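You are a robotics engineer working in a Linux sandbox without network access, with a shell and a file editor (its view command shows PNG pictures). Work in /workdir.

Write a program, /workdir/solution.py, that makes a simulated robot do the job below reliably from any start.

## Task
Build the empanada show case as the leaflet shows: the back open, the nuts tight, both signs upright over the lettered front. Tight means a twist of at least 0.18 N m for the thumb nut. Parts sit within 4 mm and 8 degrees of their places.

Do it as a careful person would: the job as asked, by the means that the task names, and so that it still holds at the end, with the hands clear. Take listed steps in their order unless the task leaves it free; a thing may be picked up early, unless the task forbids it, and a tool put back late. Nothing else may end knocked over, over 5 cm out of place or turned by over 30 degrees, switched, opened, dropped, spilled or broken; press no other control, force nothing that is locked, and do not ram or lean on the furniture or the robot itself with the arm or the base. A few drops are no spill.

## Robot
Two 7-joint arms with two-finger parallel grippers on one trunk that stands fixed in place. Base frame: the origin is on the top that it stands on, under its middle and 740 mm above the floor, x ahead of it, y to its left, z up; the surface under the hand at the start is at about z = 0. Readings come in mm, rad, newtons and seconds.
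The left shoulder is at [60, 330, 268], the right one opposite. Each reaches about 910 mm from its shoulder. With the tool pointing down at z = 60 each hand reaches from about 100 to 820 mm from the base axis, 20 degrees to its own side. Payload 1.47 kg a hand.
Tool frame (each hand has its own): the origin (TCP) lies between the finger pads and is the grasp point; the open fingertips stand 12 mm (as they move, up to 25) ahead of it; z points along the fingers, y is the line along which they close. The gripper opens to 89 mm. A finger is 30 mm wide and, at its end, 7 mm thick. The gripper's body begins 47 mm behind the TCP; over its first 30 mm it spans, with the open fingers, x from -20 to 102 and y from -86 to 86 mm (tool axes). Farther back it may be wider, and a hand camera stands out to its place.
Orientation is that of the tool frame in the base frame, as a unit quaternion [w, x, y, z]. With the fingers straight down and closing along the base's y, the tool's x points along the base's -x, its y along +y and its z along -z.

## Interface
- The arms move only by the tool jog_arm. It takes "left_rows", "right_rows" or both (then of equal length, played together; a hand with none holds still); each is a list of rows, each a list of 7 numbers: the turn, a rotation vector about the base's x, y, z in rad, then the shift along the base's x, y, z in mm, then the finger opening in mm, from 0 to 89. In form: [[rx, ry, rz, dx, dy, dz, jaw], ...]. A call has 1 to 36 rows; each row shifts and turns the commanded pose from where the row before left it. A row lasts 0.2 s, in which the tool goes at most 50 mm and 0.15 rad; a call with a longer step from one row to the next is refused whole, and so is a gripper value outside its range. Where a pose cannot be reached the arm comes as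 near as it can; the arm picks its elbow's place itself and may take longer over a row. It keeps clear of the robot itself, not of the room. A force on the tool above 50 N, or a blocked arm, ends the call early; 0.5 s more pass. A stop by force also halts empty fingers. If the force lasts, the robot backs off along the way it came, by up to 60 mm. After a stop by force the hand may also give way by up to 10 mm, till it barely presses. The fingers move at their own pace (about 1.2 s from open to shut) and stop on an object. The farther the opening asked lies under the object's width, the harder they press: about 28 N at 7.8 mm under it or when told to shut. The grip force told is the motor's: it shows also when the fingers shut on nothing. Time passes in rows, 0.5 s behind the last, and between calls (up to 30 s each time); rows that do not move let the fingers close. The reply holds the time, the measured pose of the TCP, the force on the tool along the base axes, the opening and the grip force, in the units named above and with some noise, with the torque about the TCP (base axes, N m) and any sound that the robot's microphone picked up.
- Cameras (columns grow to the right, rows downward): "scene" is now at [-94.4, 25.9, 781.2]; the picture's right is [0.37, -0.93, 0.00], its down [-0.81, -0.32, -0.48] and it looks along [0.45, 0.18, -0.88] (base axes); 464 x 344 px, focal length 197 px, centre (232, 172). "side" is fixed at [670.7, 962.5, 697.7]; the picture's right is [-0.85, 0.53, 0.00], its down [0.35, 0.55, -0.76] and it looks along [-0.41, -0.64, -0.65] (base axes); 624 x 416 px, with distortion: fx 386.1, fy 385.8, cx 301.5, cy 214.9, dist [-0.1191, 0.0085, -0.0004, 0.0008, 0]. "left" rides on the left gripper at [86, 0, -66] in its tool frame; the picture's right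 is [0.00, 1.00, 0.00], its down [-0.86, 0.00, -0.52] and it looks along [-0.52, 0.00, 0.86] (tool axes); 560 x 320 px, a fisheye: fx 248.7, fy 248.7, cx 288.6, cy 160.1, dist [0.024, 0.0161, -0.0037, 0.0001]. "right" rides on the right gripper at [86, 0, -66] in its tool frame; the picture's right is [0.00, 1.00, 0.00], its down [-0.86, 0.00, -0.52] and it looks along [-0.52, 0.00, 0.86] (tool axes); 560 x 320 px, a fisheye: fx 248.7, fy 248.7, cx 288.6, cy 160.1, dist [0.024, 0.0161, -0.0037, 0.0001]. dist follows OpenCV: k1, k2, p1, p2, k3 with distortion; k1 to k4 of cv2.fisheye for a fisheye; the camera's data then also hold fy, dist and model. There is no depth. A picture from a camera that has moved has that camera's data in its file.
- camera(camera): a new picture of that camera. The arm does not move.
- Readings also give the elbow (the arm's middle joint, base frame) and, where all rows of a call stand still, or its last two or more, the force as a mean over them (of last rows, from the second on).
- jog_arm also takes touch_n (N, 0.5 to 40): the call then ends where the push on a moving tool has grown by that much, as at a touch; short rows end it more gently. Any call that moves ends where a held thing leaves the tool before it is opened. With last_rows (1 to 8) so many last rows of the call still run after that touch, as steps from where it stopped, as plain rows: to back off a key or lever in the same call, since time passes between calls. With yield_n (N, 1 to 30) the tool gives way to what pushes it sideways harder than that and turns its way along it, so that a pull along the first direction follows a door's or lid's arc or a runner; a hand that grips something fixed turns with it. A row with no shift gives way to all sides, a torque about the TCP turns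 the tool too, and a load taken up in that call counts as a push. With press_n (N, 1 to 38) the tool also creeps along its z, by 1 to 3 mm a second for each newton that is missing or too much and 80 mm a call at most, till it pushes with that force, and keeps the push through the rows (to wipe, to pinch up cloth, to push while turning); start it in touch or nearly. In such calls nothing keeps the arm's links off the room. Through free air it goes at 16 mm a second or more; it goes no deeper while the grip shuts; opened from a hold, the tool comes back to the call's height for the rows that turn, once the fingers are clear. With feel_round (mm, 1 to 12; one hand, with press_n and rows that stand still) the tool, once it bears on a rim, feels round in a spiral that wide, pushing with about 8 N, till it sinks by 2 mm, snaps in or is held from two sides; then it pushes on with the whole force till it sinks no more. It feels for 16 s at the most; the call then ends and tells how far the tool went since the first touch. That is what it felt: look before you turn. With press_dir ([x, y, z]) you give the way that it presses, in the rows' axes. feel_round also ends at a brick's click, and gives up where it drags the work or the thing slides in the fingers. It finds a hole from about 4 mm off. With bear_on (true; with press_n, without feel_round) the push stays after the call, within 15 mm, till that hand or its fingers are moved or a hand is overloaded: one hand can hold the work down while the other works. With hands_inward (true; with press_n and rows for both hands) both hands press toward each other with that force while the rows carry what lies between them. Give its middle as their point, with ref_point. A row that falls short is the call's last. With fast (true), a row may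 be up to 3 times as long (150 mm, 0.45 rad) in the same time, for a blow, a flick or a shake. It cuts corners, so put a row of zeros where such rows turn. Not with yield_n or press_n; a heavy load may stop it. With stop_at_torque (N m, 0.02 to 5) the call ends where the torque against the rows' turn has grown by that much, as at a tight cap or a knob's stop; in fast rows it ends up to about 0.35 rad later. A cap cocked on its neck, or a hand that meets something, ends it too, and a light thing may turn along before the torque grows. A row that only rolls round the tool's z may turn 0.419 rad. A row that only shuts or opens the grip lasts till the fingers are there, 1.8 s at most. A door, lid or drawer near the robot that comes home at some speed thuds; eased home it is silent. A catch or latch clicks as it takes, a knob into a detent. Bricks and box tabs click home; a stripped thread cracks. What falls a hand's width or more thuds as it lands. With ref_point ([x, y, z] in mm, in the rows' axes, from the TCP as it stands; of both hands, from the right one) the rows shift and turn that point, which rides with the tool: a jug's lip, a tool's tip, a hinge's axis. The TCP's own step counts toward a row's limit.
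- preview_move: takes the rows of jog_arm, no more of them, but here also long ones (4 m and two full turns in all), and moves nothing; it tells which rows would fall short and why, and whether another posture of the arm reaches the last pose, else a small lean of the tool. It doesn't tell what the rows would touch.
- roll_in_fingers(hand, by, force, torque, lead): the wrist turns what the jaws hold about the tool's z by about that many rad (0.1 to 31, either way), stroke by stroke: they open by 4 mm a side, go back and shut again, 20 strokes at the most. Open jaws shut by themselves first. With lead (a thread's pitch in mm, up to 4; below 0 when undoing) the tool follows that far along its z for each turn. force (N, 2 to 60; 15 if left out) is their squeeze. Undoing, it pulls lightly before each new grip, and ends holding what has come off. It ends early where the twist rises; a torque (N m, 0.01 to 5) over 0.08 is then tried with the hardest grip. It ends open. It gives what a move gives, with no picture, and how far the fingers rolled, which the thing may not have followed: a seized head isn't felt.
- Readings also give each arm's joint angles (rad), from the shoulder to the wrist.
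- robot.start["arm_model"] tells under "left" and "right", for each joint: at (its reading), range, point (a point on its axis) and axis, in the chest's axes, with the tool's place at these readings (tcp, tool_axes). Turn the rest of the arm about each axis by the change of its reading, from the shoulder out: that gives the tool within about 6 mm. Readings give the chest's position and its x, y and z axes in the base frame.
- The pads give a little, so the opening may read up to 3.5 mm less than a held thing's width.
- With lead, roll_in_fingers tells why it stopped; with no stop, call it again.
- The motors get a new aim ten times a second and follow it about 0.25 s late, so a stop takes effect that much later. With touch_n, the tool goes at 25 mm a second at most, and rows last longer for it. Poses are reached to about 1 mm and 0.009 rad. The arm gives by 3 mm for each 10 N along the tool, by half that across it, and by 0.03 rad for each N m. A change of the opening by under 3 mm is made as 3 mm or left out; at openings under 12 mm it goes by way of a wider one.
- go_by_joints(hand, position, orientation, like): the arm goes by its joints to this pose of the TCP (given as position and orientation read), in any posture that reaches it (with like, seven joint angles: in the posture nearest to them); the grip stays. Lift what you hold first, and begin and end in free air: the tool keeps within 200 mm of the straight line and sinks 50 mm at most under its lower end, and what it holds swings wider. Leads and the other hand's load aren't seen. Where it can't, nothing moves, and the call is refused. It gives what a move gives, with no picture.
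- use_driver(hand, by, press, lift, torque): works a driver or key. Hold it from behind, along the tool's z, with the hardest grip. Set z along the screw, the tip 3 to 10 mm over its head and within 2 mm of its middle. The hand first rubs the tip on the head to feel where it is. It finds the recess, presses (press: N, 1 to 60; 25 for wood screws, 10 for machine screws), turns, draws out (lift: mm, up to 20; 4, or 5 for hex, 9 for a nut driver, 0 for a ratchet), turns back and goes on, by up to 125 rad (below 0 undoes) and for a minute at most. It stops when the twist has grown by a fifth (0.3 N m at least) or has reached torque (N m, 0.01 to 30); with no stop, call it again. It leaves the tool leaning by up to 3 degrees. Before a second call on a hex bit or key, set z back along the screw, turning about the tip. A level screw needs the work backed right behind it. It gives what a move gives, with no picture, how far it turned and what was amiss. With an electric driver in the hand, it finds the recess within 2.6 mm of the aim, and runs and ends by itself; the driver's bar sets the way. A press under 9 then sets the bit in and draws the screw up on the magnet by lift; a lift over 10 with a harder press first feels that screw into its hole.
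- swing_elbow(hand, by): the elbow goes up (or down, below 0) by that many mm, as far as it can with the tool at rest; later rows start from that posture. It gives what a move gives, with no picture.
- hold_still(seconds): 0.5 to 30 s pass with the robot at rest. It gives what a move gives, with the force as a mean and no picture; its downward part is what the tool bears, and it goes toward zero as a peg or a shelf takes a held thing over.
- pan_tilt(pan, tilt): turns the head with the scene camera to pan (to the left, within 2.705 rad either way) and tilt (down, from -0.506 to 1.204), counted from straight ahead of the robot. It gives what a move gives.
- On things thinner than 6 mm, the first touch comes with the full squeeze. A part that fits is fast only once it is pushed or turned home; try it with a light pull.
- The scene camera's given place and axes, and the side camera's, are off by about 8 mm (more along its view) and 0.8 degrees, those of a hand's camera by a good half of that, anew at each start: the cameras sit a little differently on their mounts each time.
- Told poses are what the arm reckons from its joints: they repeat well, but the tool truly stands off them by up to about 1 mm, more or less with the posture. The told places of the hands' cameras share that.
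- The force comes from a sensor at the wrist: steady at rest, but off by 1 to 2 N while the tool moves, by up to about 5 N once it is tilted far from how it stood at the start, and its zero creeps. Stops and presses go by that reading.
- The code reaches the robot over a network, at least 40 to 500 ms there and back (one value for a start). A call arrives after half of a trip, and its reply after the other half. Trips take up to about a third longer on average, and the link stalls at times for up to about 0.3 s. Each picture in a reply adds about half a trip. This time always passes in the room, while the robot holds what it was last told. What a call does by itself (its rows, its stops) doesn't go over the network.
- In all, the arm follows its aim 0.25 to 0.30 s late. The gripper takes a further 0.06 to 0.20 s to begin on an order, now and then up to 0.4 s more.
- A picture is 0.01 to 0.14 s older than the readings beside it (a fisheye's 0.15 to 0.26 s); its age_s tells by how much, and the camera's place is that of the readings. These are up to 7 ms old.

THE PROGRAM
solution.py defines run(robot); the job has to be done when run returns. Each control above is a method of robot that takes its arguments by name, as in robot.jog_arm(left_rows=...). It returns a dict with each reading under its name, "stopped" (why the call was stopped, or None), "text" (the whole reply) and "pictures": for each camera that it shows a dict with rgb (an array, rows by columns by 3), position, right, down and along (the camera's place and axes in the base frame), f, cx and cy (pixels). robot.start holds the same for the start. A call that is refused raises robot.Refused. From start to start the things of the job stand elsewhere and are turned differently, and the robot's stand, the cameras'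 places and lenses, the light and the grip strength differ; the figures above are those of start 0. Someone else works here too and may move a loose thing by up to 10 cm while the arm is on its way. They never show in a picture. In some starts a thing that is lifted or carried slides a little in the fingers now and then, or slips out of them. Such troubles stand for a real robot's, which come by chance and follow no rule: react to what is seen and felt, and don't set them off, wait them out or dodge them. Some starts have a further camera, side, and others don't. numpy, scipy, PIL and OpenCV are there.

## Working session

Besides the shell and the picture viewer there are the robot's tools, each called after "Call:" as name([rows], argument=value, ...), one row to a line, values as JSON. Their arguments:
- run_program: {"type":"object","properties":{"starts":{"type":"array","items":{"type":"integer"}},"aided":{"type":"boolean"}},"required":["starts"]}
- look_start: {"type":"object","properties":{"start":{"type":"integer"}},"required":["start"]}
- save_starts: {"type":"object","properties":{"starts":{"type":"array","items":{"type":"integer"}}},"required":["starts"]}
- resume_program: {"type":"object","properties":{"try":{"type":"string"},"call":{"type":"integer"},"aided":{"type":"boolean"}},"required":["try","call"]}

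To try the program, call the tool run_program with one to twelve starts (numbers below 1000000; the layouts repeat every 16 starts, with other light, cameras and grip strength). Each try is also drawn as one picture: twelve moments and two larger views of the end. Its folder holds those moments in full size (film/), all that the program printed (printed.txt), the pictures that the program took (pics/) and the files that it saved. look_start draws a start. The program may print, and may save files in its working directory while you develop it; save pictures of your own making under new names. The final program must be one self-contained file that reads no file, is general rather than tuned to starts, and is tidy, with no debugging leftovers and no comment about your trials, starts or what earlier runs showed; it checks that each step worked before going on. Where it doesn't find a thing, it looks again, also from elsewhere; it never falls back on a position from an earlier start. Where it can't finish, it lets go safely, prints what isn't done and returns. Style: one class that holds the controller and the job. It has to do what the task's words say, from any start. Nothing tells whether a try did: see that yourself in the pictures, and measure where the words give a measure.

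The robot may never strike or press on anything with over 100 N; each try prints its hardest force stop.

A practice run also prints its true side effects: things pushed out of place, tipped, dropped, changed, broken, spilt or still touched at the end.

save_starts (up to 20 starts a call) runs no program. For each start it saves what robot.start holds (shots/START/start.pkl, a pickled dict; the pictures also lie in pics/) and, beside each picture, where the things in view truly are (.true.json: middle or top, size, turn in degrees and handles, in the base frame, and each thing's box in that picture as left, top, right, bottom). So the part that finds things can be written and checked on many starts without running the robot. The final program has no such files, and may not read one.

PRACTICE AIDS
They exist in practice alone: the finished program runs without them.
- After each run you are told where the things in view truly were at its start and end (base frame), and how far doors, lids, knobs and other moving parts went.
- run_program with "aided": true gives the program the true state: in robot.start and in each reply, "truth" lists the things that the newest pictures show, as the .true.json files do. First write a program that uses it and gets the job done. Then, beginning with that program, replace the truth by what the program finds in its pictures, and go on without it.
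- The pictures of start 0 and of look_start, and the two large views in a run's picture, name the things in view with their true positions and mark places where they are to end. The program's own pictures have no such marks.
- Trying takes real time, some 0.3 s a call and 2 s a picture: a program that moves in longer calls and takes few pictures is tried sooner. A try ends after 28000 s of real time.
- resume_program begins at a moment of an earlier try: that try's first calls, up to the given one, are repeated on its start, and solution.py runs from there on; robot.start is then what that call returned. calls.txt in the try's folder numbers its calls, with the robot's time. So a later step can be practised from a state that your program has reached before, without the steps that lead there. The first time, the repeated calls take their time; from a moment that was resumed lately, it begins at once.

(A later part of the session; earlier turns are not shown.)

Call:
run_program(starts=[200,201,202,203,204,205,206,207,208,209,210,211], aided=false)

```text
start 200: the program ran to its end; ended at 1993 s after 865 calls; force stops 0; side effects: none; picture: runs/042_start200/film.png
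truly, at the start (base frame, mm): show case base middle [414.0, 203.0, 84.0], turned -92.0 degrees; tea light middle [299.0, 2.0, 8.0], turned -80.0 degrees; tea light middle [398.0, 35.0, 8.0], turned -62.0 degrees; warming tray middle [385.0, -123.0, 10.0], turned -109.0 degrees; slotted post middle [123.0, -12.0, 68.0], turned -58.0 degrees; slotted post middle [154.0, -63.0, 68.0], turned -58.0 degrees; slotted post middle [186.0, -114.0, 68.0], turned -58.0 degrees; slotted post middle [218.0, -165.0, 68.0], turned -58.0 degrees; long pane middle [254.0, 542.0, 67.0], turned -97.0 degrees; short pane middle [204.0, 502.0, 67.0], turned -97.0 degrees; short pane middle [170.0, 597.0, 67.0], turned -97.0 degrees; show case roof middle [455.0, 498.0, 17.0], turned -91.0 degrees; black flavour sign middle [180.0, 91.0, 30.0], turned -83.0 degrees; yellow flavour sign middle [228.0, 97.0, 30.0], turned -83.0 degrees; thumb nut middle [267.0, 228.0, 7.0], turned -79.0 degrees; thumb nut middle [229.0, 304.0, 7.0], turned -60.0 degrees
truly, at the end (base frame, mm): show case base middle [414.0, 203.0, 84.0], turned -93.0 degrees; tea light middle [414.0, 174.0, 35.0], turned -53.0 degrees; tea light middle [416.0, 230.0, 35.0], turned -65.0 degrees; warming tray middle [415.0, 200.0, 63.0], turned -93.0 degrees; slotted post middle [348.0, 104.0, 87.0], turned -3.0 degrees; slotted post middle [471.0, 98.0, 87.0], turned -93.0 degrees; slotted post middle [481.0, 301.0, 87.0], turned 87.0 degrees; slotted post middle [356.0, 307.0, 87.0], turned -3.0 degrees; long pane middle [352.0, 205.0, 86.0], turned -92.0 degrees; short pane middle [418.0, 305.0, 86.0], turned 177.0 degrees; short pane middle [410.0, 101.0, 86.0], turned 177.0 degrees; show case roof middle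 [415.0, 202.0, 164.0], turned -93.0 degrees; black flavour sign middle [366.0, 247.0, 177.0], turned -93.0 degrees; yellow flavour sign middle [362.0, 163.0, 177.0], turned -93.0 degrees; thumb nut middle [471.0, 98.0, 161.0], turned 0.0 degrees; thumb nut middle [480.0, 302.0, 161.0], turned -143.0 degrees
nut: the nut is not where it was
The show case is built.

start 201: the program ran to its end; ended at 1776 s after 912 calls; force stops 0; side effects: none; picture: runs/042_start201/film.png
truly, at the start (base frame, mm): show case base middle [399.0, 226.0, 84.0], turned -100.0 degrees; tea light middle [288.0, 12.0, 8.0], turned -91.0 degrees; tea light middle [471.0, 15.0, 8.0], turned -75.0 degrees; warming tray middle [416.0, -127.0, 10.0], turned -59.0 degrees; slotted post middle [176.0, -55.0, 68.0], turned -78.0 degrees; slotted post middle [188.0, -114.0, 68.0], turned -78.0 degrees; slotted post middle [200.0, -173.0, 68.0], turned -78.0 degrees; slotted post middle [212.0, -231.0, 68.0], turned -78.0 degrees; long pane middle [234.0, 547.0, 67.0], turned -65.0 degrees; short pane middle [212.0, 487.0, 67.0], turned -65.0 degrees; short pane middle [133.0, 551.0, 67.0], turned -65.0 degrees; show case roof middle [443.0, 542.0, 17.0], turned -96.0 degrees; black flavour sign middle [184.0, 102.0, 30.0], turned -85.0 degrees; yellow flavour sign middle [232.0, 106.0, 30.0], turned -85.0 degrees; thumb nut middle [258.0, 307.0, 7.0], turned -60.0 degrees; thumb nut middle [128.0, 250.0, 7.0], turned -74.0 degrees
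truly, at the end (base frame, mm): show case base middle [399.0, 226.0, 84.0], turned -100.0 degrees; tea light middle [394.0, 197.0, 35.0], turned -86.0 degrees; tea light middle [404.0, 253.0, 35.0], turned -9.0 degrees; warming tray middle [400.0, 224.0, 63.0], turned -100.0 degrees; slotted post middle [321.0, 136.0, 87.0], turned -10.0 degrees; slotted post middle [444.0, 115.0, 87.0], turned -100.0 degrees; slotted post middle [477.0, 316.0, 87.0], turned 80.0 degrees; slotted post middle [355.0, 338.0, 87.0], turned -10.0 degrees; long pane middle [337.0, 235.0, 86.0], turned -100.0 degrees; short pane middle [416.0, 327.0, 86.0], turned 170.0 degrees; short pane middle [383.0, 124.0, 86.0], turned -10.0 degrees; show case roof middle [400.0, 227.0, 164.0], turned -100.0 degrees; black flavour sign middle [356.0, 278.0, 177.0], turned -100.0 degrees; yellow flavour sign middle [342.0, 194.0, 177.0], turned -100.0 degrees; thumb nut middle [443.0, 115.0, 161.0], turned 55.0 degrees; thumb nut middle [477.0, 316.0, 161.0], turned -19.0 degrees
short pane: the short pane would not go home
nut: the nut left the fingers
The show case is built.

start 202: the program ran to its end; ended at 1883 s after 859 calls; force stops 0; side effects: none; picture: runs/042_start202/film.png
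truly, at the start (base frame, mm): show case base middle [390.0, 171.0, 84.0], turned -101.0 degrees; tea light middle [270.0, -39.0, 8.0], turned -85.0 degrees; tea light middle [339.0, -7.0, 8.0], turned -66.0 degrees; warming tray middle [421.0, -172.0, 10.0], turned -63.0 degrees; slotted post middle [166.0, -83.0, 68.0], turned -123.0 degrees; slotted post middle [133.0, -133.0, 68.0], turned -123.0 degrees; slotted post middle [100.0, -183.0, 68.0], turned -123.0 degrees; slotted post middle [68.0, -233.0, 68.0], turned -123.0 degrees; long pane middle [250.0, 479.0, 67.0], turned -88.0 degrees; short pane middle [207.0, 432.0, 67.0], turned -88.0 degrees; short pane middle [159.0, 521.0, 67.0], turned -88.0 degrees; show case roof middle [439.0, 464.0, 17.0], turned -61.0 degrees; black flavour sign middle [168.0, 60.0, 30.0], turned -109.0 degrees; yellow flavour sign middle [214.0, 45.0, 30.0], turned -109.0 degrees; thumb nut middle [251.0, 265.0, 7.0], turned -94.0 degrees; thumb nut middle [178.0, 289.0, 7.0], turned -111.0 degrees
truly, at the end (base frame, mm): show case base middle [390.0, 171.0, 84.0], turned -100.0 degrees; tea light middle [386.0, 144.0, 35.0], turned -20.0 degrees; tea light middle [396.0, 199.0, 35.0], turned 29.0 degrees; warming tray middle [390.0, 170.0, 63.0], turned -101.0 degrees; slotted post middle [310.0, 83.0, 87.0], turned -99.0 degrees; slotted post middle [433.0, 61.0, 87.0], turned -104.0 degrees; slotted post middle [469.0, 261.0, 87.0], turned -103.0 degrees; slotted post middle [347.0, 283.0, 87.0], turned -100.0 degrees; long pane middle [329.0, 182.0, 86.0], turned -100.0 degrees; short pane middle [407.0, 273.0, 86.0], turned 170.0 degrees; short pane middle [371.0, 73.0, 86.0], turned 170.0 degrees; show case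 roof middle [391.0, 170.0, 164.0], turned -100.0 degrees; black flavour sign middle [348.0, 221.0, 177.0], turned -100.0 degrees; yellow flavour sign middle [332.0, 138.0, 177.0], turned -100.0 degrees; thumb nut middle [469.0, 260.0, 161.0], turned -173.0 degrees; thumb nut middle [347.0, 283.0, 161.0], turned -96.0 degrees
The show case is built.

start 203: the program ran to its end; ended at 2366 s after 1067 calls; force stops 0; side effects: none; picture: runs/042_start203/film.png
truly, at the start (base frame, mm): show case base middle [357.0, 229.0, 84.0], turned -88.0 degrees; tea light middle [271.0, 41.0, 8.0], turned -80.0 degrees; tea light middle [355.0, 36.0, 8.0], turned -94.0 degrees; warming tray middle [342.0, -82.0, 10.0], turned -102.0 degrees; slotted post middle [210.0, -76.0, 68.0], turned -125.0 degrees; slotted post middle [176.0, -125.0, 68.0], turned -125.0 degrees; slotted post middle [142.0, -175.0, 68.0], turned -125.0 degrees; slotted post middle [108.0, -224.0, 68.0], turned -125.0 degrees; long pane middle [200.0, 525.0, 67.0], turned -99.0 degrees; short pane middle [149.0, 487.0, 67.0], turned -99.0 degrees; short pane middle [118.0, 582.0, 67.0], turned -99.0 degrees; show case roof middle [458.0, 507.0, 17.0], turned -93.0 degrees; black flavour sign middle [141.0, 75.0, 30.0], turned -128.0 degrees; yellow flavour sign middle [179.0, 45.0, 30.0], turned -128.0 degrees; thumb nut middle [61.0, 245.0, 7.0], turned -99.0 degrees; thumb nut middle [197.0, 300.0, 7.0], turned -88.0 degrees
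truly, at the end (base frame, mm): show case base middle [361.0, 232.0, 84.0], turned -86.0 degrees; tea light middle [361.0, 205.0, 35.0], turned -91.0 degrees; tea light middle [359.0, 259.0, 35.0], turned -91.0 degrees; warming tray middle [362.0, 231.0, 63.0], turned -87.0 degrees; slotted post middle [304.0, 126.0, 87.0], turned -86.0 degrees; slotted post middle [428.0, 134.0, 87.0], turned -87.0 degrees; slotted post middle [417.0, 337.0, 87.0], turned -86.0 degrees; slotted post middle [293.0, 329.0, 87.0], turned -86.0 degrees; long pane middle [299.0, 228.0, 86.0], turned -87.0 degrees; short pane middle [354.0, 332.0, 86.0], turned -176.0 degrees; short pane middle [368.0, 130.0, 86.0], turned -176.0 degrees; show case roof middle [362.0, 233.0, 164.0], turned -86.0 degrees; black flavour sign middle [141.0, 75.0, 30.0], turned -128.0 degrees; yellow flavour sign middle [179.0, 45.0, 30.0], turned -128.0 degrees; thumb nut middle [332.0, -120.0, 7.0], turned 36.0 degrees; thumb nut middle [361.0, -62.0, 7.0], turned -134.0 degrees
nut: the nut is not where it was
nut: row 3 steps farther than a row can; nothing moved
nut: the nut left the fingers
nut: the nut left the fingers
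nut: the nut left the fingers
nut: the nut left the fingers
nut: the nut left the fingers
nut: the nut left the fingers
Stopped: the nut is not in place. Not done: nut, nut, nut, black sign, yellow sign

start 204: the program ran to its end; ended at 1462 s after 783 calls; force stops 0; side effects: none; picture: runs/042_start204/film.png
truly, at the start (base frame, mm): show case base middle [404.0, 237.0, 84.0], turned -88.0 degrees; tea light middle [270.0, 126.0, 8.0], turned -109.0 degrees; tea light middle [312.0, 62.0, 8.0], turned -85.0 degrees; warming tray middle [388.0, -97.0, 10.0], turned -120.0 degrees; slotted post middle [216.0, -44.0, 68.0], turned -96.0 degrees; slotted post middle [210.0, -104.0, 68.0], turned -96.0 degrees; slotted post middle [203.0, -163.0, 68.0], turned -96.0 degrees; slotted post middle [197.0, -223.0, 68.0], turned -96.0 degrees; long pane middle [222.0, 521.0, 67.0], turned -79.0 degrees; short pane middle [186.0, 468.0, 67.0], turned -79.0 degrees; short pane middle [125.0, 549.0, 67.0], turned -79.0 degrees; show case roof middle [384.0, 515.0, 17.0], turned -95.0 degrees; black flavour sign middle [154.0, 107.0, 30.0], turned -83.0 degrees; yellow flavour sign middle [202.0, 112.0, 30.0], turned -83.0 degrees; thumb nut middle [194.0, 355.0, 7.0], turned -118.0 degrees; thumb nut middle [259.0, 196.0, 7.0], turned -83.0 degrees
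truly, at the end (base frame, mm): show case base middle [405.0, 237.0, 84.0], turned -88.0 degrees; tea light middle [404.0, 265.0, 35.0], turned 13.0 degrees; tea light middle [406.0, 209.0, 35.0], turned -68.0 degrees; warming tray middle [406.0, 236.0, 63.0], turned -88.0 degrees; slotted post middle [346.0, 133.0, 87.0], turned -88.0 degrees; slotted post middle [469.0, 137.0, 87.0], turned -89.0 degrees; slotted post middle [463.0, 341.0, 87.0], turned 0.0 degrees; slotted post middle [339.0, 337.0, 87.0], turned -88.0 degrees; long pane middle [343.0, 234.0, 86.0], turned -88.0 degrees; short pane middle [400.0, 340.0, 86.0], turned -178.0 degrees; short pane middle [408.0, 135.0, 86.0], turned -178.0 degrees; show case roof middle [406.0, 238.0, 164.0], turned -88.0 degrees; black flavour sign middle [353.0, 278.0, 177.0], turned -88.0 degrees; yellow flavour sign middle [355.0, 194.0, 177.0], turned -89.0 degrees; thumb nut middle [470.0, 137.0, 161.0], turned 29.0 degrees; thumb nut middle [346.0, 133.0, 161.0], turned -81.0 degrees
The show case is built.

start 205: the program ran to its end; ended at 2008 s after 1083 calls; force stops 0; side effects: none; picture: runs/042_start205/film.png
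truly, at the start (base frame, mm): show case base middle [369.0, 212.0, 84.0], turned -98.0 degrees; tea light middle [266.0, 29.0, 8.0], turned -97.0 degrees; tea light middle [440.0, 36.0, 8.0], turned -90.0 degrees; warming tray middle [369.0, -135.0, 10.0], turned -97.0 degrees; slotted post middle [221.0, -75.0, 68.0], turned -85.0 degrees; slotted post middle [226.0, -135.0, 68.0], turned -85.0 degrees; slotted post middle [231.0, -195.0, 68.0], turned -85.0 degrees; slotted post middle [237.0, -255.0, 68.0], turned -85.0 degrees; long pane middle [285.0, 581.0, 67.0], turned -88.0 degrees; short pane middle [242.0, 535.0, 67.0], turned -88.0 degrees; short pane middle [194.0, 624.0, 67.0], turned -88.0 degrees; show case roof middle [444.0, 514.0, 17.0], turned -75.0 degrees; black flavour sign middle [140.0, 100.0, 30.0], turned -79.0 degrees; yellow flavour sign middle [187.0, 110.0, 30.0], turned -79.0 degrees; thumb nut middle [147.0, 373.0, 7.0], turned -71.0 degrees; thumb nut middle [205.0, 336.0, 7.0], turned -68.0 degrees
truly, at the end (base frame, mm): show case base middle [366.0, 211.0, 84.0], turned -99.0 degrees; tea light middle [362.0, 183.0, 35.0], turned -121.0 degrees; tea light middle [370.0, 237.0, 35.0], turned -85.0 degrees; warming tray middle [366.0, 210.0, 63.0], turned -99.0 degrees; slotted post middle [289.0, 120.0, 87.0], turned -98.0 degrees; slotted post middle [411.0, 101.0, 87.0], turned -100.0 degrees; slotted post middle [444.0, 301.0, 87.0], turned -99.0 degrees; slotted post middle [321.0, 320.0, 87.0], turned -98.0 degrees; long pane middle [305.0, 220.0, 86.0], turned -99.0 degrees; short pane middle [382.0, 311.0, 86.0], turned 171.0 degrees; short pane middle [350.0, 111.0, 86.0], turned 171.0 degrees; show case roof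 middle [366.0, 211.0, 164.0], turned -98.0 degrees; black flavour sign middle [140.0, 100.0, 30.0], turned -79.0 degrees; yellow flavour sign middle [187.0, 110.0, 30.0], turned -79.0 degrees; thumb nut middle [384.0, -104.0, 7.0], turned -75.0 degrees; thumb nut middle [289.0, 120.0, 161.0], turned 180.0 degrees
nut: the nut left the fingers
nut: row 3 steps farther than a row can; nothing moved
nut: the nut left the fingers
nut: the nut left the fingers
nut: the nut left the fingers
nut: the nut left the fingers
nut: the nut left the fingers
nut: the nut left the fingers
nut: the nut left the fingers
Stopped: the nut is not in place. Not done: nut, nut, nut, black sign, yellow sign

start 206: the program ran to its end; ended at 1668 s after 798 calls; force stops 0; side effects: none; picture: runs/042_start206/film.png
truly, at the start (base frame, mm): show case base middle [396.0, 210.0, 84.0], turned -91.0 degrees; tea light middle [287.0, 32.0, 8.0], turned -79.0 degrees; tea light middle [347.0, 27.0, 8.0], turned -97.0 degrees; warming tray middle [377.0, -118.0, 10.0], turned -97.0 degrees; slotted post middle [173.0, -43.0, 68.0], turned -77.0 degrees; slotted post middle [187.0, -101.0, 68.0], turned -77.0 degrees; slotted post middle [200.0, -160.0, 68.0], turned -77.0 degrees; slotted post middle [214.0, -218.0, 68.0], turned -77.0 degrees; long pane middle [227.0, 537.0, 67.0], turned -88.0 degrees; short pane middle [183.0, 491.0, 67.0], turned -88.0 degrees; short pane middle [135.0, 579.0, 67.0], turned -88.0 degrees; show case roof middle [450.0, 537.0, 17.0], turned -65.0 degrees; black flavour sign middle [173.0, 83.0, 30.0], turned -99.0 degrees; yellow flavour sign middle [221.0, 76.0, 30.0], turned -99.0 degrees; thumb nut middle [133.0, 265.0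, 7.0], turned -51.0 degrees; thumb nut middle [257.0, 369.0, 7.0], turned -104.0 degrees
truly, at the end (base frame, mm): show case base middle [396.0, 210.0, 84.0], turned -91.0 degrees; tea light middle [395.0, 183.0, 35.0], turned -4.0 degrees; tea light middle [396.0, 238.0, 35.0], turned 8.0 degrees; warming tray middle [395.0, 211.0, 63.0], turned -90.0 degrees; slotted post middle [332.0, 108.0, 87.0], turned -1.0 degrees; slotted post middle [457.0, 107.0, 87.0], turned -91.0 degrees; slotted post middle [458.0, 311.0, 87.0], turned -91.0 degrees; slotted post middle [334.0, 312.0, 87.0], turned 0.0 degrees; long pane middle [334.0, 210.0, 86.0], turned -91.0 degrees; short pane middle [396.0, 311.0, 86.0], turned 180.0 degrees; short pane middle [393.0, 107.0, 86.0], turned 179.0 degrees; show case roof middle [396.0, 210.0, 164.0], turned -91.0 degrees; black flavour sign middle [345.0, 253.0, 177.0], turned -91.0 degrees; yellow flavour sign middle [343.0, 168.0, 177.0], turned -91.0 degrees; thumb nut middle [335.0, 313.0, 161.0], turned 72.0 degrees; thumb nut middle [333.0, 109.0, 161.0], turned 110.0 degrees
The show case is built.

start 207: the program ran to its end; ended at 1623 s after 822 calls; force stops 0; side effects: none; picture: runs/042_start207/film.png
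truly, at the start (base frame, mm): show case base middle [399.0, 220.0, 84.0], turned -96.0 degrees; tea light middle [446.0, 40.0, 8.0], turned -88.0 degrees; tea light middle [357.0, 33.0, 8.0], turned -100.0 degrees; warming tray middle [414.0, -92.0, 10.0], turned -95.0 degrees; slotted post middle [207.0, -43.0, 68.0], turned -115.0 degrees; slotted post middle [182.0, -97.0, 68.0], turned -115.0 degrees; slotted post middle [156.0, -152.0, 68.0], turned -115.0 degrees; slotted post middle [131.0, -206.0, 68.0], turned -115.0 degrees; long pane middle [236.0, 524.0, 67.0], turned -108.0 degrees; short pane middle [180.0, 496.0, 67.0], turned -108.0 degrees; short pane middle [165.0, 595.0, 67.0], turned -108.0 degrees; show case roof middle [470.0, 523.0, 17.0], turned -92.0 degrees; black flavour sign middle [196.0, 102.0, 30.0], turned -122.0 degrees; yellow flavour sign middle [237.0, 77.0, 30.0], turned -122.0 degrees; thumb nut middle [218.0, 366.0, 7.0], turned -122.0 degrees; thumb nut middle [252.0, 248.0, 7.0], turned -115.0 degrees
truly, at the end (base frame, mm): show case base middle [399.0, 220.0, 84.0], turned -96.0 degrees; tea light middle [403.0, 247.0, 35.0], turned -94.0 degrees; tea light middle [398.0, 191.0, 35.0], turned -90.0 degrees; warming tray middle [400.0, 219.0, 63.0], turned -96.0 degrees; slotted post middle [326.0, 125.0, 87.0], turned -97.0 degrees; slotted post middle [450.0, 112.0, 87.0], turned -95.0 degrees; slotted post middle [472.0, 314.0, 87.0], turned -96.0 degrees; slotted post middle [349.0, 328.0, 87.0], turned -97.0 degrees; long pane middle [338.0, 226.0, 86.0], turned -96.0 degrees; short pane middle [410.0, 321.0, 86.0], turned 174.0 degrees; short pane middle [388.0, 118.0, 86.0], turned 174.0 degrees; show case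 roof middle [400.0, 220.0, 164.0], turned -96.0 degrees; black flavour sign middle [353.0, 266.0, 177.0], turned -96.0 degrees; yellow flavour sign middle [345.0, 182.0, 177.0], turned -96.0 degrees; thumb nut middle [348.0, 328.0, 161.0], turned -5.0 degrees; thumb nut middle [450.0, 112.0, 161.0], turned 95.0 degrees
The show case is built.

start 208: the program ran to its end; ended at 1672 s after 854 calls; force stops 0; side effects: none; picture: runs/042_start208/film.png
truly, at the start (base frame, mm): show case base middle [400.0, 195.0, 84.0], turned -93.0 degrees; tea light middle [331.0, 29.0, 8.0], turned -100.0 degrees; tea light middle [449.0, 29.0, 8.0], turned -87.0 degrees; warming tray middle [391.0, -110.0, 10.0], turned -112.0 degrees; slotted post middle [130.0, -38.0, 68.0], turned -79.0 degrees; slotted post middle [141.0, -97.0, 68.0], turned -79.0 degrees; slotted post middle [152.0, -156.0, 68.0], turned -79.0 degrees; slotted post middle [164.0, -215.0, 68.0], turned -79.0 degrees; long pane middle [208.0, 504.0, 67.0], turned -121.0 degrees; short pane middle [146.0, 488.0, 67.0], turned -121.0 degrees; short pane middle [154.0, 589.0, 67.0], turned -121.0 degrees; show case roof middle [456.0, 511.0, 17.0], turned -103.0 degrees; black flavour sign middle [189.0, 78.0, 30.0], turned -63.0 degrees; yellow flavour sign middle [232.0, 100.0, 30.0], turned -63.0 degrees; thumb nut middle [102.0, 246.0, 7.0], turned -112.0 degrees; thumb nut middle [252.0, 221.0, 7.0], turned -89.0 degrees
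truly, at the end (base frame, mm): show case base middle [399.0, 195.0, 84.0], turned -93.0 degrees; tea light middle [400.0, 224.0, 35.0], turned -133.0 degrees; tea light middle [397.0, 168.0, 35.0], turned -71.0 degrees; warming tray middle [399.0, 195.0, 63.0], turned -93.0 degrees; slotted post middle [332.0, 98.0, 87.0], turned -3.0 degrees; slotted post middle [456.0, 91.0, 87.0], turned -96.0 degrees; slotted post middle [466.0, 294.0, 87.0], turned -5.0 degrees; slotted post middle [342.0, 301.0, 87.0], turned -2.0 degrees; long pane middle [338.0, 199.0, 86.0], turned 87.0 degrees; short pane middle [404.0, 298.0, 86.0], turned 177.0 degrees; short pane middle [393.0, 95.0, 86.0], turned 177.0 degrees; show case roof middle [399.0, 196.0, 164.0], turned -93.0 degrees; black flavour sign middle [349.0, 241.0, 177.0], turned -93.0 degrees; yellow flavour sign middle [345.0, 156.0, 177.0], turned -93.0 degrees; thumb nut middle [343.0, 301.0, 161.0], turned 52.0 degrees; thumb nut middle [456.0, 90.0, 161.0], turned 45.0 degrees
tea light: the tea light is not where it was
The show case is built.

start 209: the program ran to its end; ended at 1557 s after 784 calls; force stops 0; side effects: none; picture: runs/042_start209/film.png
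truly, at the start (base frame, mm): show case base middle [408.0, 194.0, 84.0], turned -88.0 degrees; tea light middle [199.0, 137.0, 8.0], turned -112.0 degrees; tea light middle [381.0, 16.0, 8.0], turned -93.0 degrees; warming tray middle [361.0, -121.0, 10.0], turned -92.0 degrees; slotted post middle [89.0, 91.0, 68.0], turned -90.0 degrees; slotted post middle [89.0, 31.0, 68.0], turned -90.0 degrees; slotted post middle [89.0, -29.0, 68.0], turned -90.0 degrees; slotted post middle [89.0, -89.0, 68.0], turned -90.0 degrees; long pane middle [233.0, 557.0, 67.0], turned -69.0 degrees; short pane middle [207.0, 499.0, 67.0], turned -69.0 degrees; short pane middle [133.0, 566.0, 67.0], turned -69.0 degrees; show case roof middle [448.0, 516.0, 17.0], turned -124.0 degrees; black flavour sign middle [192.0, 32.0, 30.0], turned -113.0 degrees; yellow flavour sign middle [237.0, 13.0, 30.0], turned -113.0 degrees; thumb nut middle [205.0, 353.0, 7.0], turned -90.0 degrees; thumb nut middle [160.0, 291.0, 7.0], turned -99.0 degrees
truly, at the end (base frame, mm): show case base middle [408.0, 194.0, 84.0], turned -88.0 degrees; tea light middle [407.0, 221.0, 35.0], turned -121.0 degrees; warming tray middle [407.0, 193.0, 63.0], turned -88.0 degrees; slotted post middle [348.0, 90.0, 87.0], turned -88.0 degrees; slotted post middle [472.0, 94.0, 87.0], turned 3.0 degrees; slotted post middle [466.0, 297.0, 87.0], turned 1.0 degrees; slotted post middle [343.0, 294.0, 87.0], turned 3.0 degrees; long pane middle [346.0, 192.0, 86.0], turned -89.0 degrees; short pane middle [404.0, 296.0, 86.0], turned -178.0 degrees; short pane middle [410.0, 92.0, 86.0], turned -179.0 degrees; show case roof middle [408.0, 193.0, 164.0], turned -88.0 degrees; black flavour sign middle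 [355.0, 233.0, 177.0], turned -89.0 degrees; yellow flavour sign middle [358.0, 151.0, 177.0], turned -89.0 degrees; thumb nut middle [467.0, 298.0, 161.0], turned 113.0 degrees; thumb nut middle [343.0, 294.0, 161.0], turned -66.0 degrees; thumb nut middle [349.0, 90.0, 161.0], turned -63.0 degrees
The show case is built.

start 210: the program ran to its end; ended at 1940 s after 1013 calls; force stops 0; side effects: none; picture: runs/042_start210/film.png
truly, at the start (base frame, mm): show case base middle [390.0, 235.0, 84.0], turned -84.0 degrees; tea light middle [250.0, 164.0, 8.0], turned -72.0 degrees; tea light middle [263.0, 29.0, 8.0], turned -104.0 degrees; warming tray middle [375.0, -147.0, 10.0], turned -57.0 degrees; slotted post middle [189.0, -9.0, 68.0], turned -93.0 degrees; slotted post middle [187.0, -69.0, 68.0], turned -93.0 degrees; slotted post middle [184.0, -129.0, 68.0], turned -93.0 degrees; slotted post middle [181.0, -189.0, 68.0], turned -93.0 degrees; long pane middle [241.0, 539.0, 67.0], turned -108.0 degrees; short pane middle [184.0, 510.0, 67.0], turned -108.0 degrees; short pane middle [168.0, 609.0, 67.0], turned -108.0 degrees; show case roof middle [444.0, 520.0, 17.0], turned -97.0 degrees; black flavour sign middle [133.0, 99.0, 30.0], turned -78.0 degrees; yellow flavour sign middle [179.0, 109.0, 30.0], turned -78.0 degrees; thumb nut middle [94.0, 250.0, 7.0], turned -89.0 degrees; thumb nut middle [256.0, 362.0, 7.0], turned -75.0 degrees
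truly, at the end (base frame, mm): show case base middle [390.0, 235.0, 84.0], turned -84.0 degrees; tea light middle [388.0, 263.0, 35.0], turned -21.0 degrees; tea light middle [394.0, 208.0, 35.0], turned -68.0 degrees; warming tray middle [391.0, 233.0, 63.0], turned -84.0 degrees; slotted post middle [338.0, 127.0, 87.0], turned -84.0 degrees; slotted post middle [462.0, 140.0, 87.0], turned -82.0 degrees; slotted post middle [441.0, 342.0, 87.0], turned -84.0 degrees; slotted post middle [318.0, 330.0, 87.0], turned 6.0 degrees; long pane middle [329.0, 230.0, 86.0], turned 96.0 degrees; short pane middle [378.0, 336.0, 86.0], turned -174.0 degrees; short pane middle [399.0, 133.0, 86.0], turned -174.0 degrees; show case roof middle [392.0, 236.0, 164.0], turned -84.0 degrees; black flavour sign middle [335.0, 271.0, 177.0], turned -84.0 degrees; yellow flavour sign middle [344.0, 189.0, 177.0], turned -85.0 degrees; thumb nut middle [318.0, 330.0, 161.0], turned 99.0 degrees; thumb nut middle [462.0, 140.0, 161.0], turned -66.0 degrees
nut: the nut left the fingers
nut: the nut left the fingers
The show case is built.

start 211: the program ran to its end; ended at 1829 s after 954 calls; force stops 0; side effects: none; picture: runs/042_start211/film.png
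truly, at the start (base frame, mm): show case base middle [374.0, 225.0, 84.0], turned -81.0 degrees; tea light middle [297.0, 13.0, 8.0], turned -105.0 degrees; tea light middle [426.0, 59.0, 8.0], turned -94.0 degrees; warming tray middle [394.0, -77.0, 10.0], turned -86.0 degrees; slotted post middle [217.0, -14.0, 68.0], turned -88.0 degrees; slotted post middle [219.0, -74.0, 68.0], turned -88.0 degrees; slotted post middle [220.0, -134.0, 68.0], turned -88.0 degrees; slotted post middle [222.0, -194.0, 68.0], turned -88.0 degrees; long pane middle [221.0, 528.0, 67.0], turned -99.0 degrees; short pane middle [169.0, 490.0, 67.0], turned -99.0 degrees; short pane middle [139.0, 586.0, 67.0], turned -99.0 degrees; show case roof middle [425.0, 509.0, 17.0], turned -105.0 degrees; black flavour sign middle [130.0, 95.0, 30.0], turned -67.0 degrees; yellow flavour sign middle [174.0, 114.0, 30.0], turned -67.0 degrees; thumb nut middle [135.0, 270.0, 7.0], turned -103.0 degrees; thumb nut middle [157.0, 322.0, 7.0], turned -100.0 degrees
truly, at the end (base frame, mm): show case base middle [359.0, 216.0, 84.0], turned -87.0 degrees; tea light middle [361.0, 190.0, 35.0], turned -11.0 degrees; tea light middle [359.0, 245.0, 35.0], turned -106.0 degrees; warming tray middle [361.0, 218.0, 63.0], turned -87.0 degrees; slotted post middle [304.0, 112.0, 87.0], turned -83.0 degrees; slotted post middle [426.0, 118.0, 87.0], turned -87.0 degrees; slotted post middle [415.0, 321.0, 87.0], turned -85.0 degrees; slotted post middle [291.0, 314.0, 87.0], turned 4.0 degrees; long pane middle [297.0, 212.0, 86.0], turned 94.0 degrees; short pane middle [353.0, 317.0, 86.0], turned -177.0 degrees; short pane middle [365.0, 115.0, 86.0], turned 2.0 degrees; show case roof middle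 [360.0, 217.0, 164.0], turned -87.0 degrees; black flavour sign middle [130.0, 95.0, 30.0], turned -67.0 degrees; yellow flavour sign middle [174.0, 114.0, 30.0], turned -67.0 degrees; thumb nut middle [331.0, -180.0, 7.0], turned -13.0 degrees; thumb nut middle [301.0, -2.0, 7.0], turned -100.0 degrees
nut: row 3 steps farther than a row can; nothing moved
nut: the nut left the fingers
nut: the nut left the fingers
nut: the nut left the fingers
nut: the nut left the fingers
nut: the nut left the fingers
nut: the nut left the fingers
nut: the nut left the fingers
Stopped: the nut is not in place. Not done: nut, nut, nut, nut, black sign, yellow sign
```

```bash
cd /workdir; ls runs/042_start211 | head; for n in 211 205 203; do echo == $n; grep -n -i -E "refus|farther" runs/042_start$n/calls.txt | head; done; head -5 runs/042_start211/calls.txt | cut -c1-300
```

```text
calls.txt
film
film.png
pics
printed.txt
solution.py
== 211
== 205
== 203
1 4.0 s go_by_joints
2 7.8 s go_by_joints
3 9.0 s hold_still
4 9.2 s camera
5 11.8 s go_by_joints
```

View /workdir/runs/042_start211/film.png

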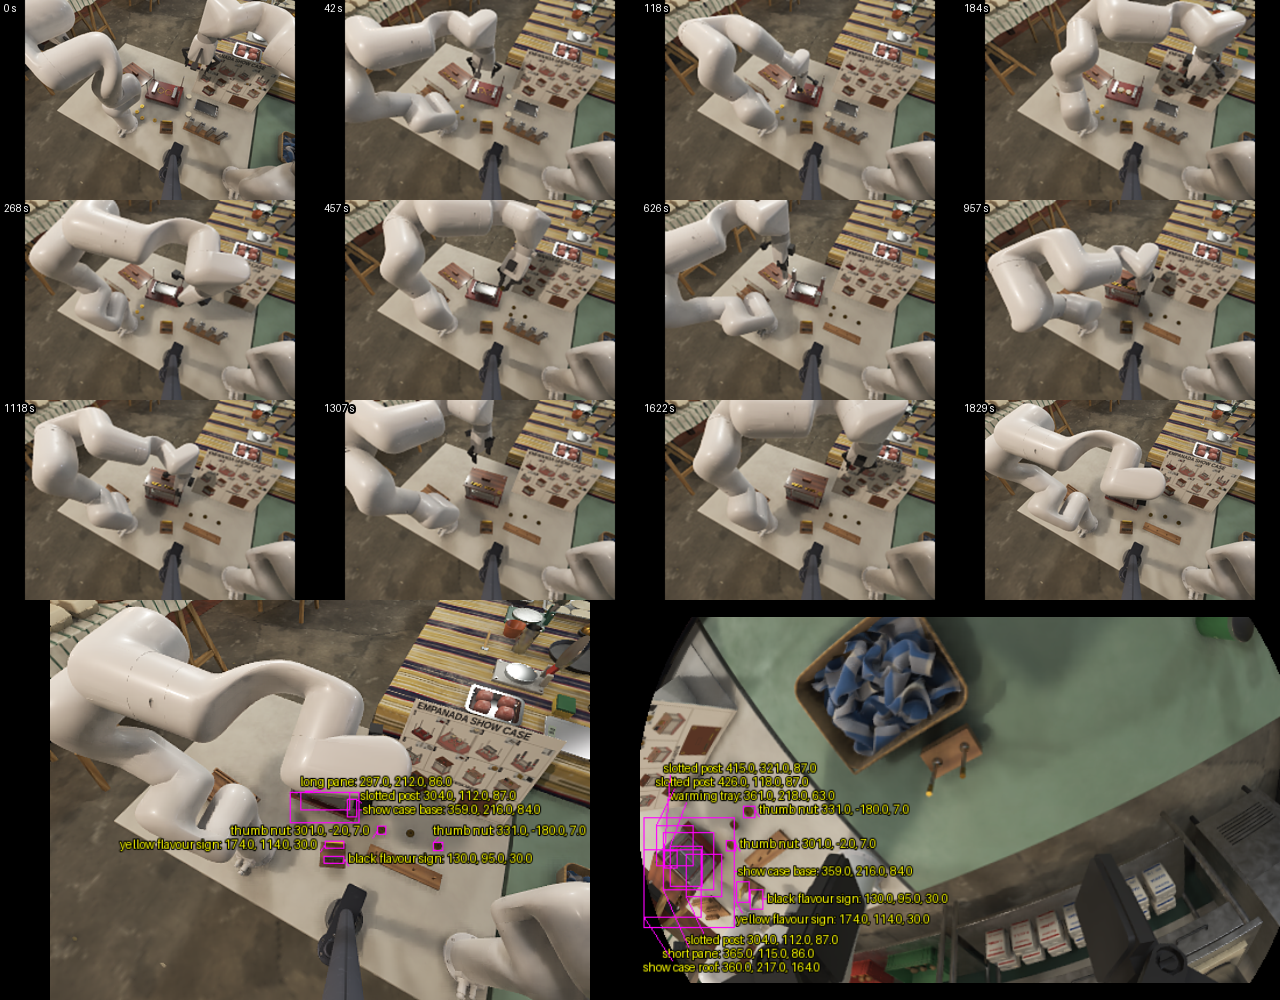

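```bash
cd /workdir; mkdir -p bak/042 && cp src/*.py bak/042/ && cp solution.py bak/042/solution_final.py; ls src; wc -l src/*.py; cat src/c_job.py
```

```text
a_head.py
b_move.py
b_see.py
c_find.py
c_hand.py
c_job.py
dev.py
   438 src/a_head.py
   278 src/b_move.py
   260 src/b_see.py
   211 src/c_find.py
   293 src/c_hand.py
   289 src/c_job.py
   162 src/dev.py
  1931 total

    # ---------------------------------------------------------------- building

    def bring(self, place, entry):
        """Carries the held thing to just over the entry, the height at which it first meets the case."""
        kind = self.held.kind
        options = [self.case @ place @ pose(yaw=turn) @ inv(self.hold) for turn in ([0] if kind == 'roof' else turns(kind))]
        place = inv(self.case) @ self.go_over([options], self.opening) @ self.hold
        hover = pose(z=entry + 14 - place[2, 3])
        for close in (False, True)[:1 + (entry + GRASP[kind][0] < CRUISE - 70)]:
            view = self.look()
            self.track_held(view)
            hidden = kind in ('tray', 'roof') or (close and kind == 'tea light')
            if not hidden and not self.track_case([view]):
                self.seek_case([view])
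                raise Trouble('the case is not where it was')
            self.move(hover @ self.case @ place @ inv(self.hold))

    def above(self, level):
        """How far the held thing's underside is over a level."""
        return (self.tool() @ self.hold)[2, 3] - level

    def sink(self, level, force, step=3):
        """Lowers the held thing till it touches or is a little under a level; tells whether it got there."""
        if self.above(level) > -4:
            self.touch(pose(z=-self.above(level) - 5) @ self.aim, force, step)
        if self.above(level) > 2.5:  # it may have slid in the fingers
            self.track_held(self.look())
        return self.above(level) < 2.5

    def enter(self, entry):
        """Lowers the held thing into the mouth of its place, feeling round where it bears on the rim."""
        for radius in (3, 5):
            if self.sink(entry - 5, 3) or self.sink(entry - 5, 6, 2):
                return
            self.feel(radius)
        if not self.sink(entry - 5, 6, 2):
            raise Trouble(f'the {self.held.kind} found no way in')

    def settle(self, level, nudges=()):
        """Lowers the held thing till it stands on its seat, nudging it where it catches."""
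        if self.above(level) > 30:
            self.sink(level + 20, 7, 5)
        start = self.aim
        for nudge in (None, *nudges):
            if nudge is not None:
                self.move(pose(z=self.aim[2, 3] + 2 - start[2, 3]) @ start @ nudge)
            if self.sink(level, 6, 2):
                if self.above(level) < -3.5:
                    raise Trouble(f'the {self.held.kind} met no seat')
                return
        raise Trouble(f'the {self.held.kind} would not go home')

    def insert(self, place, entry):
        self.bring(place, entry)
        self.enter(entry)
        self.settle(place[2, 3])

    def set_light(self, place):
        self.insert(place, DECK + 6)

    def set_tray(self, place):
        self.bring(place, LEDGE + 9)
        self.settle(LEDGE, [pose(x, y, -10) for x, y in ((2.5, 0), (-2.5, 0), (0, 2.5), (0, -2.5))])

    def set_post(self, place):
        """Threads the post on its rod and brings its foot down inside the bracket at the deck's corner."""
        self.bring(place, ROD_TOP)
        self.enter(ROD_TOP)
        x, y, _ = self.aim[:3, :3].T @ self.case[:3, :3] @ -np.sign(place[:3, 3])  # inward, in the tool's axes
        nudges = (1, 0.5, 0), (2, 0.5, 0), (1, 0.6, 2), (1, 0.6, -2), (0, 1.1, 0), (-1, -0.5, 0)
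        self.settle(DECK, [pose(shift * x, shift * y, 0, -lean * y, lean * x, turn) for shift, lean, turn in nudges])

    def set_pane(self, place):
        """Dips one corner into its slot, slides it to the slot's back, and levels the pane into the other slot."""
        self.bring(place, EAVES + 10)
        half = SIZE[self.held.kind][0]
        corner = self.aim @ self.hold @ pose(x=half)
        corner[2, 3] = EAVES
        dip = np.degrees(4 / half)

        def posed(along, across, height, dip=dip, swing=0):
            return corner @ pose(along, across, height, yaw=swing) @ pose(pitch=dip) @ pose(x=-half) @ inv(self.hold)

        def dipped(tool):
            return at(inv(corner) @ tool @ self.hold, [half, 0, 0])

        self.move(posed(4, 8, 30), 10)
        if not self.touch(posed(4, 8, -6), 2, 3):  # down on the post: the pane may have slid in the fingers
            raise Trouble('the pane met no post')
        self.hold = pose(z=dipped(self.tool())[2]) @ self.hold
        self.follow([posed(4, 8, 3), posed(4, 8, 3), posed(-7, 8, 3), posed(-7, 8, 3)])
        self.move(posed(-7, 0, 3, swing=-dip), 4)  # the far end stays beside its rod
        if not self.touch(posed(15, 0, 3, swing=-dip), 2, 1.2):  # along to the rod, which stands in the post's middle
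            raise Trouble('the pane met no rod')
        along = dipped(self.tool())[0] - 5.5
        self.move(posed(along, 0, 3, swing=-dip))
        for across in SEARCH:
            self.move(posed(along, across, 3), 10)
            if not self.touch(posed(along, across, -4.5), 2, 2):
                break
        else:
            raise Trouble('the pane found no slot')
        self.touch(posed(along + 5, across, -4.5), 2, 1)
        along = dipped(self.aim)[0] - 0.3
        for swing in np.degrees(np.array(SEARCH) / (2 * half)):
            self.move(posed(along, across, -4.5, dip, swing), 2)
            self.touch(posed(along, across, -6, 0, swing), 2.5, 1)
            if at(self.tool() @ self.hold, [-half, 0, 0])[2] < EAVES - 3:
                break
        else:
            raise Trouble('the pane found no second slot')
        self.touch(posed(along - 0.7, across, -25, 0, swing), 4, 3)
        self.settle(DECK)

    def set_roof(self, place):
        """Threads the roof on the rods; it may catch once more where their thread ends."""
        self.bring(place, ROD_TOP)
        self.enter(ROD_TOP)
        for turn in (0, 0.4, -0.8):
            if self.sink(EAVES, 6, 2):
                break
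            self.move(self.aim @ pose(yaw=turn))
            self.feel(2)
        self.settle(EAVES)

    def set_sign(self, place):
        """Touches the roof with the sign, which may have slid in the fingers, then puts it in its holder."""
        self.bring(place, HOLDER_TOP + 8)
        over = self.aim
        self.move(pose(*15 * self.case[:3, 1]) @ over)
        if not self.touch(pose(z=-self.above(ROOF_TOP) - 6) @ self.aim, 2):
            raise Trouble('the sign met no roof')
        self.hold = pose(z=self.above(ROOF_TOP)) @ self.hold
        self.move(pose(z=HOLDER_TOP - ROOF_TOP + 4) @ self.aim)
        self.move(pose(z=self.aim[2, 3] - over[2, 3]) @ over, 10)
        self.enter(HOLDER_TOP)
        self.settle(ROOF_TOP)

    def set_nut(self, place):
        self.bring(place, ROD_TOP)
        for radius in (3, 4, 5):
            self.enter(ROD_TOP)
            over = self.aim
            caught = self.touch(over @ pose(y=4), 2.5, 1)  # a nut that is on its rod can't go sideways
            self.move(over)
            if caught:
                return self.screw(place)
            self.feel(radius)
        raise Trouble('the nut found no rod')

    def screw(self, place):
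        """Runs the nut down with long strokes of the wrist and a light grip, then tightens it slowly with a firm one."""
        nut, self.held = self.held, None
        grasp, width, _ = GRASP['nut']
        bearing, distance, *_ = self.polar(self.aim @ self.hold)
        height = self.tool()[2, 3]
        twists = np.arange(-165, 166, 5)
        fits = [place[1, 3] < 0 or self.upright(bearing, distance, height, t)[:3, 0] @ self.case[:3, 1] < 0.4 for t in twists]
        span = max((list(run) for fit, run in itertools.groupby(zip(twists, fits), key=lambda pair: pair[1]) if fit), key=len)
        first, last = span[-1][0], span[0][0]

        def stroke(start, end, level, step=23):
            count = int(abs(end - start) / step) + 1
            return [self.upright(bearing, distance, level, t) for t in np.linspace(start, end, count + 1)[1:]]

        firm, turned, torque = False, 0, TIGHT
        while turned < 12 * 360:
            end = max(last, first - 60) if firm else last
            height = max(ROOF_TOP + grasp + 0.5, height - PITCH * (first - end) / 360)
            turned += first - end
            path = [self.aim, pose(z=9) @ self.aim, *stroke(self.polar(self.aim)[3], first, self.aim[2, 3] + 9)]
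            path += [self.upright(bearing, distance, height, first)] * 2
            try:
                self.follow(path, [width + 8] * (len(path) - 1) + [0 if firm else width - 4])
                stopped = not self.follow(stroke(first, end, height, 2.5 if firm else 23), stop_at_torque=torque if firm else 0.1)
            except OutOfReach:
                first, last = first - 10, min(last + 10, first - 70)
                continue
            if not self.gripping():
                raise Trouble('the nut came off its rod')
            if firm and stopped:
                return
            firm, torque = stopped, max(0.2, torque - 0.01 * firm)  # a weak grip may slip short of the whole margin
            if turned > 8 * 360:  # it should be home by now: try it with a light pull
                self.held = nut
                if not self.touch(pose(z=16) @ self.aim, 4, 1.5):
                    raise Trouble('the nut did not catch its thread')
                self.held = None
        raise Trouble('the nut never came tight')

    def shows(self, kind, place, view, share):
        """Tells whether a view bears out a share of the edges of a part where it belongs."""
        self.track_case([view])
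        where, quality = self.fit(kind, self.case @ place, [view], (3, 3, 0, 0, 0, 0 if kind in ROUND else 2))
        return quality > share and apart(where, self.case @ place) < 4

    def in_place(self, kind, place):
        """Checks in a picture, and if in doubt from all round, that a part is where it belongs."""
        if kind in PANES:  # glass shows only from the side
            over = pose(z=CRUISE - DECK) @ self.case @ place
            with suppress(OutOfReach):
                self.go_over([[over @ pose(yaw=turn) @ pose(x=-70) @ DOWN for turn in (90, -90)]], self.jaw)
        return (self.shows(kind, place, self.look(), 0.45)
                or sum(self.shows(kind, place, view, 0.6) for view in self.look_round(self.case @ place)) > 1)

    def clear_hand(self):
        """Frees the hand after a mishap, setting down what it still holds."""
        if self.held:
            self.rise()
            self.set_down()
        self.cruise = CRUISE
        self.grip(self.opening)
        self.rise()

    def attempt(self, kind, place, method):
        self.fetch(kind)
        for _ in range(2):
            try:
                method(place)
                break
            except Trouble as trouble:
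                if not self.held:
                    raise
                print(f'{kind}: {trouble}')
                self.rise()
                if kind in PANES:  # it may have turned in the fingers
                    self.regrip()
        else:
            raise Trouble(f'the {kind} would not go in')
        self.release()
        self.built.append(Thing(kind, place))
        if not self.in_place(kind, place):
            self.built.pop()
            self.loose.append(Thing(kind, self.case @ place).lose())
            raise Trouble(f'the {kind} does not show in its place')

    def persist(self, kind, action, *arguments):
        """Tries an action on a kind of thing till it works, taking stock anew after each mishap."""
        self.tried, unsure = [], not self.stock(kind)
        for again in range(8):
            try:
                if again:
                    self.clear_hand()
                if unsure:
                    self.survey(kind)
                return action(*arguments)
            except (Trouble, self.robot.Refused) as trouble:
                print(f'{kind}: {trouble}')
                unsure = not isinstance(trouble, OutOfReach)
        raise Trouble(f'the {kind} is not in place')

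    def build_in(self, kind, place, method):
        """One step of the leaflet."""
        self.persist(kind, self.attempt, kind, place, method)

    def steps(self):
        yield from (('tea light', pose(x, 0, DECK), self.set_light) for x in RINGS)
        yield 'tray', pose(z=LEDGE), self.set_tray
        yield from (('post', pose(x, y, DECK), self.set_post) for x, y in RODS)
        yield 'long pane', pose(0, RODS[0][1], DECK), self.set_pane
        yield from (('short pane', pose(x, 0, DECK, yaw=90), self.set_pane) for x in (-RODS[0][0], RODS[0][0]))
        yield 'roof', pose(z=EAVES), self.set_roof
        yield from (('nut', pose(x, y, ROOF_TOP), self.set_nut) for x, y in RODS)
        yield from ((kind, pose(x, y, ROOF_TOP), self.set_sign) for kind, (x, y) in HOLDERS.items())

    def run(self):
        steps = list(self.steps())
        try:
            self.use('right')
            self.travel(self.upright(-65, 470, CRUISE + 85, 35))
            self.use('left')
            for kind, place, method in steps:
                self.build_in(kind, place, method)
                if kind == 'tray':
                    with suppress(Trouble):
                        self.persist('nut', self.free_nuts)
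                    self.clear_hand()
        except (Trouble, self.robot.Refused) as trouble:
            left = [kind for kind, *_ in steps[len(self.built):]]
            with suppress(Trouble, self.robot.Refused):
                self.clear_hand()
            print(f'Stopped: {trouble}. Not done:', ', '.join(left))
        else:
            print('The show case is built.')


def run(robot):
    Builder(robot).run()
```

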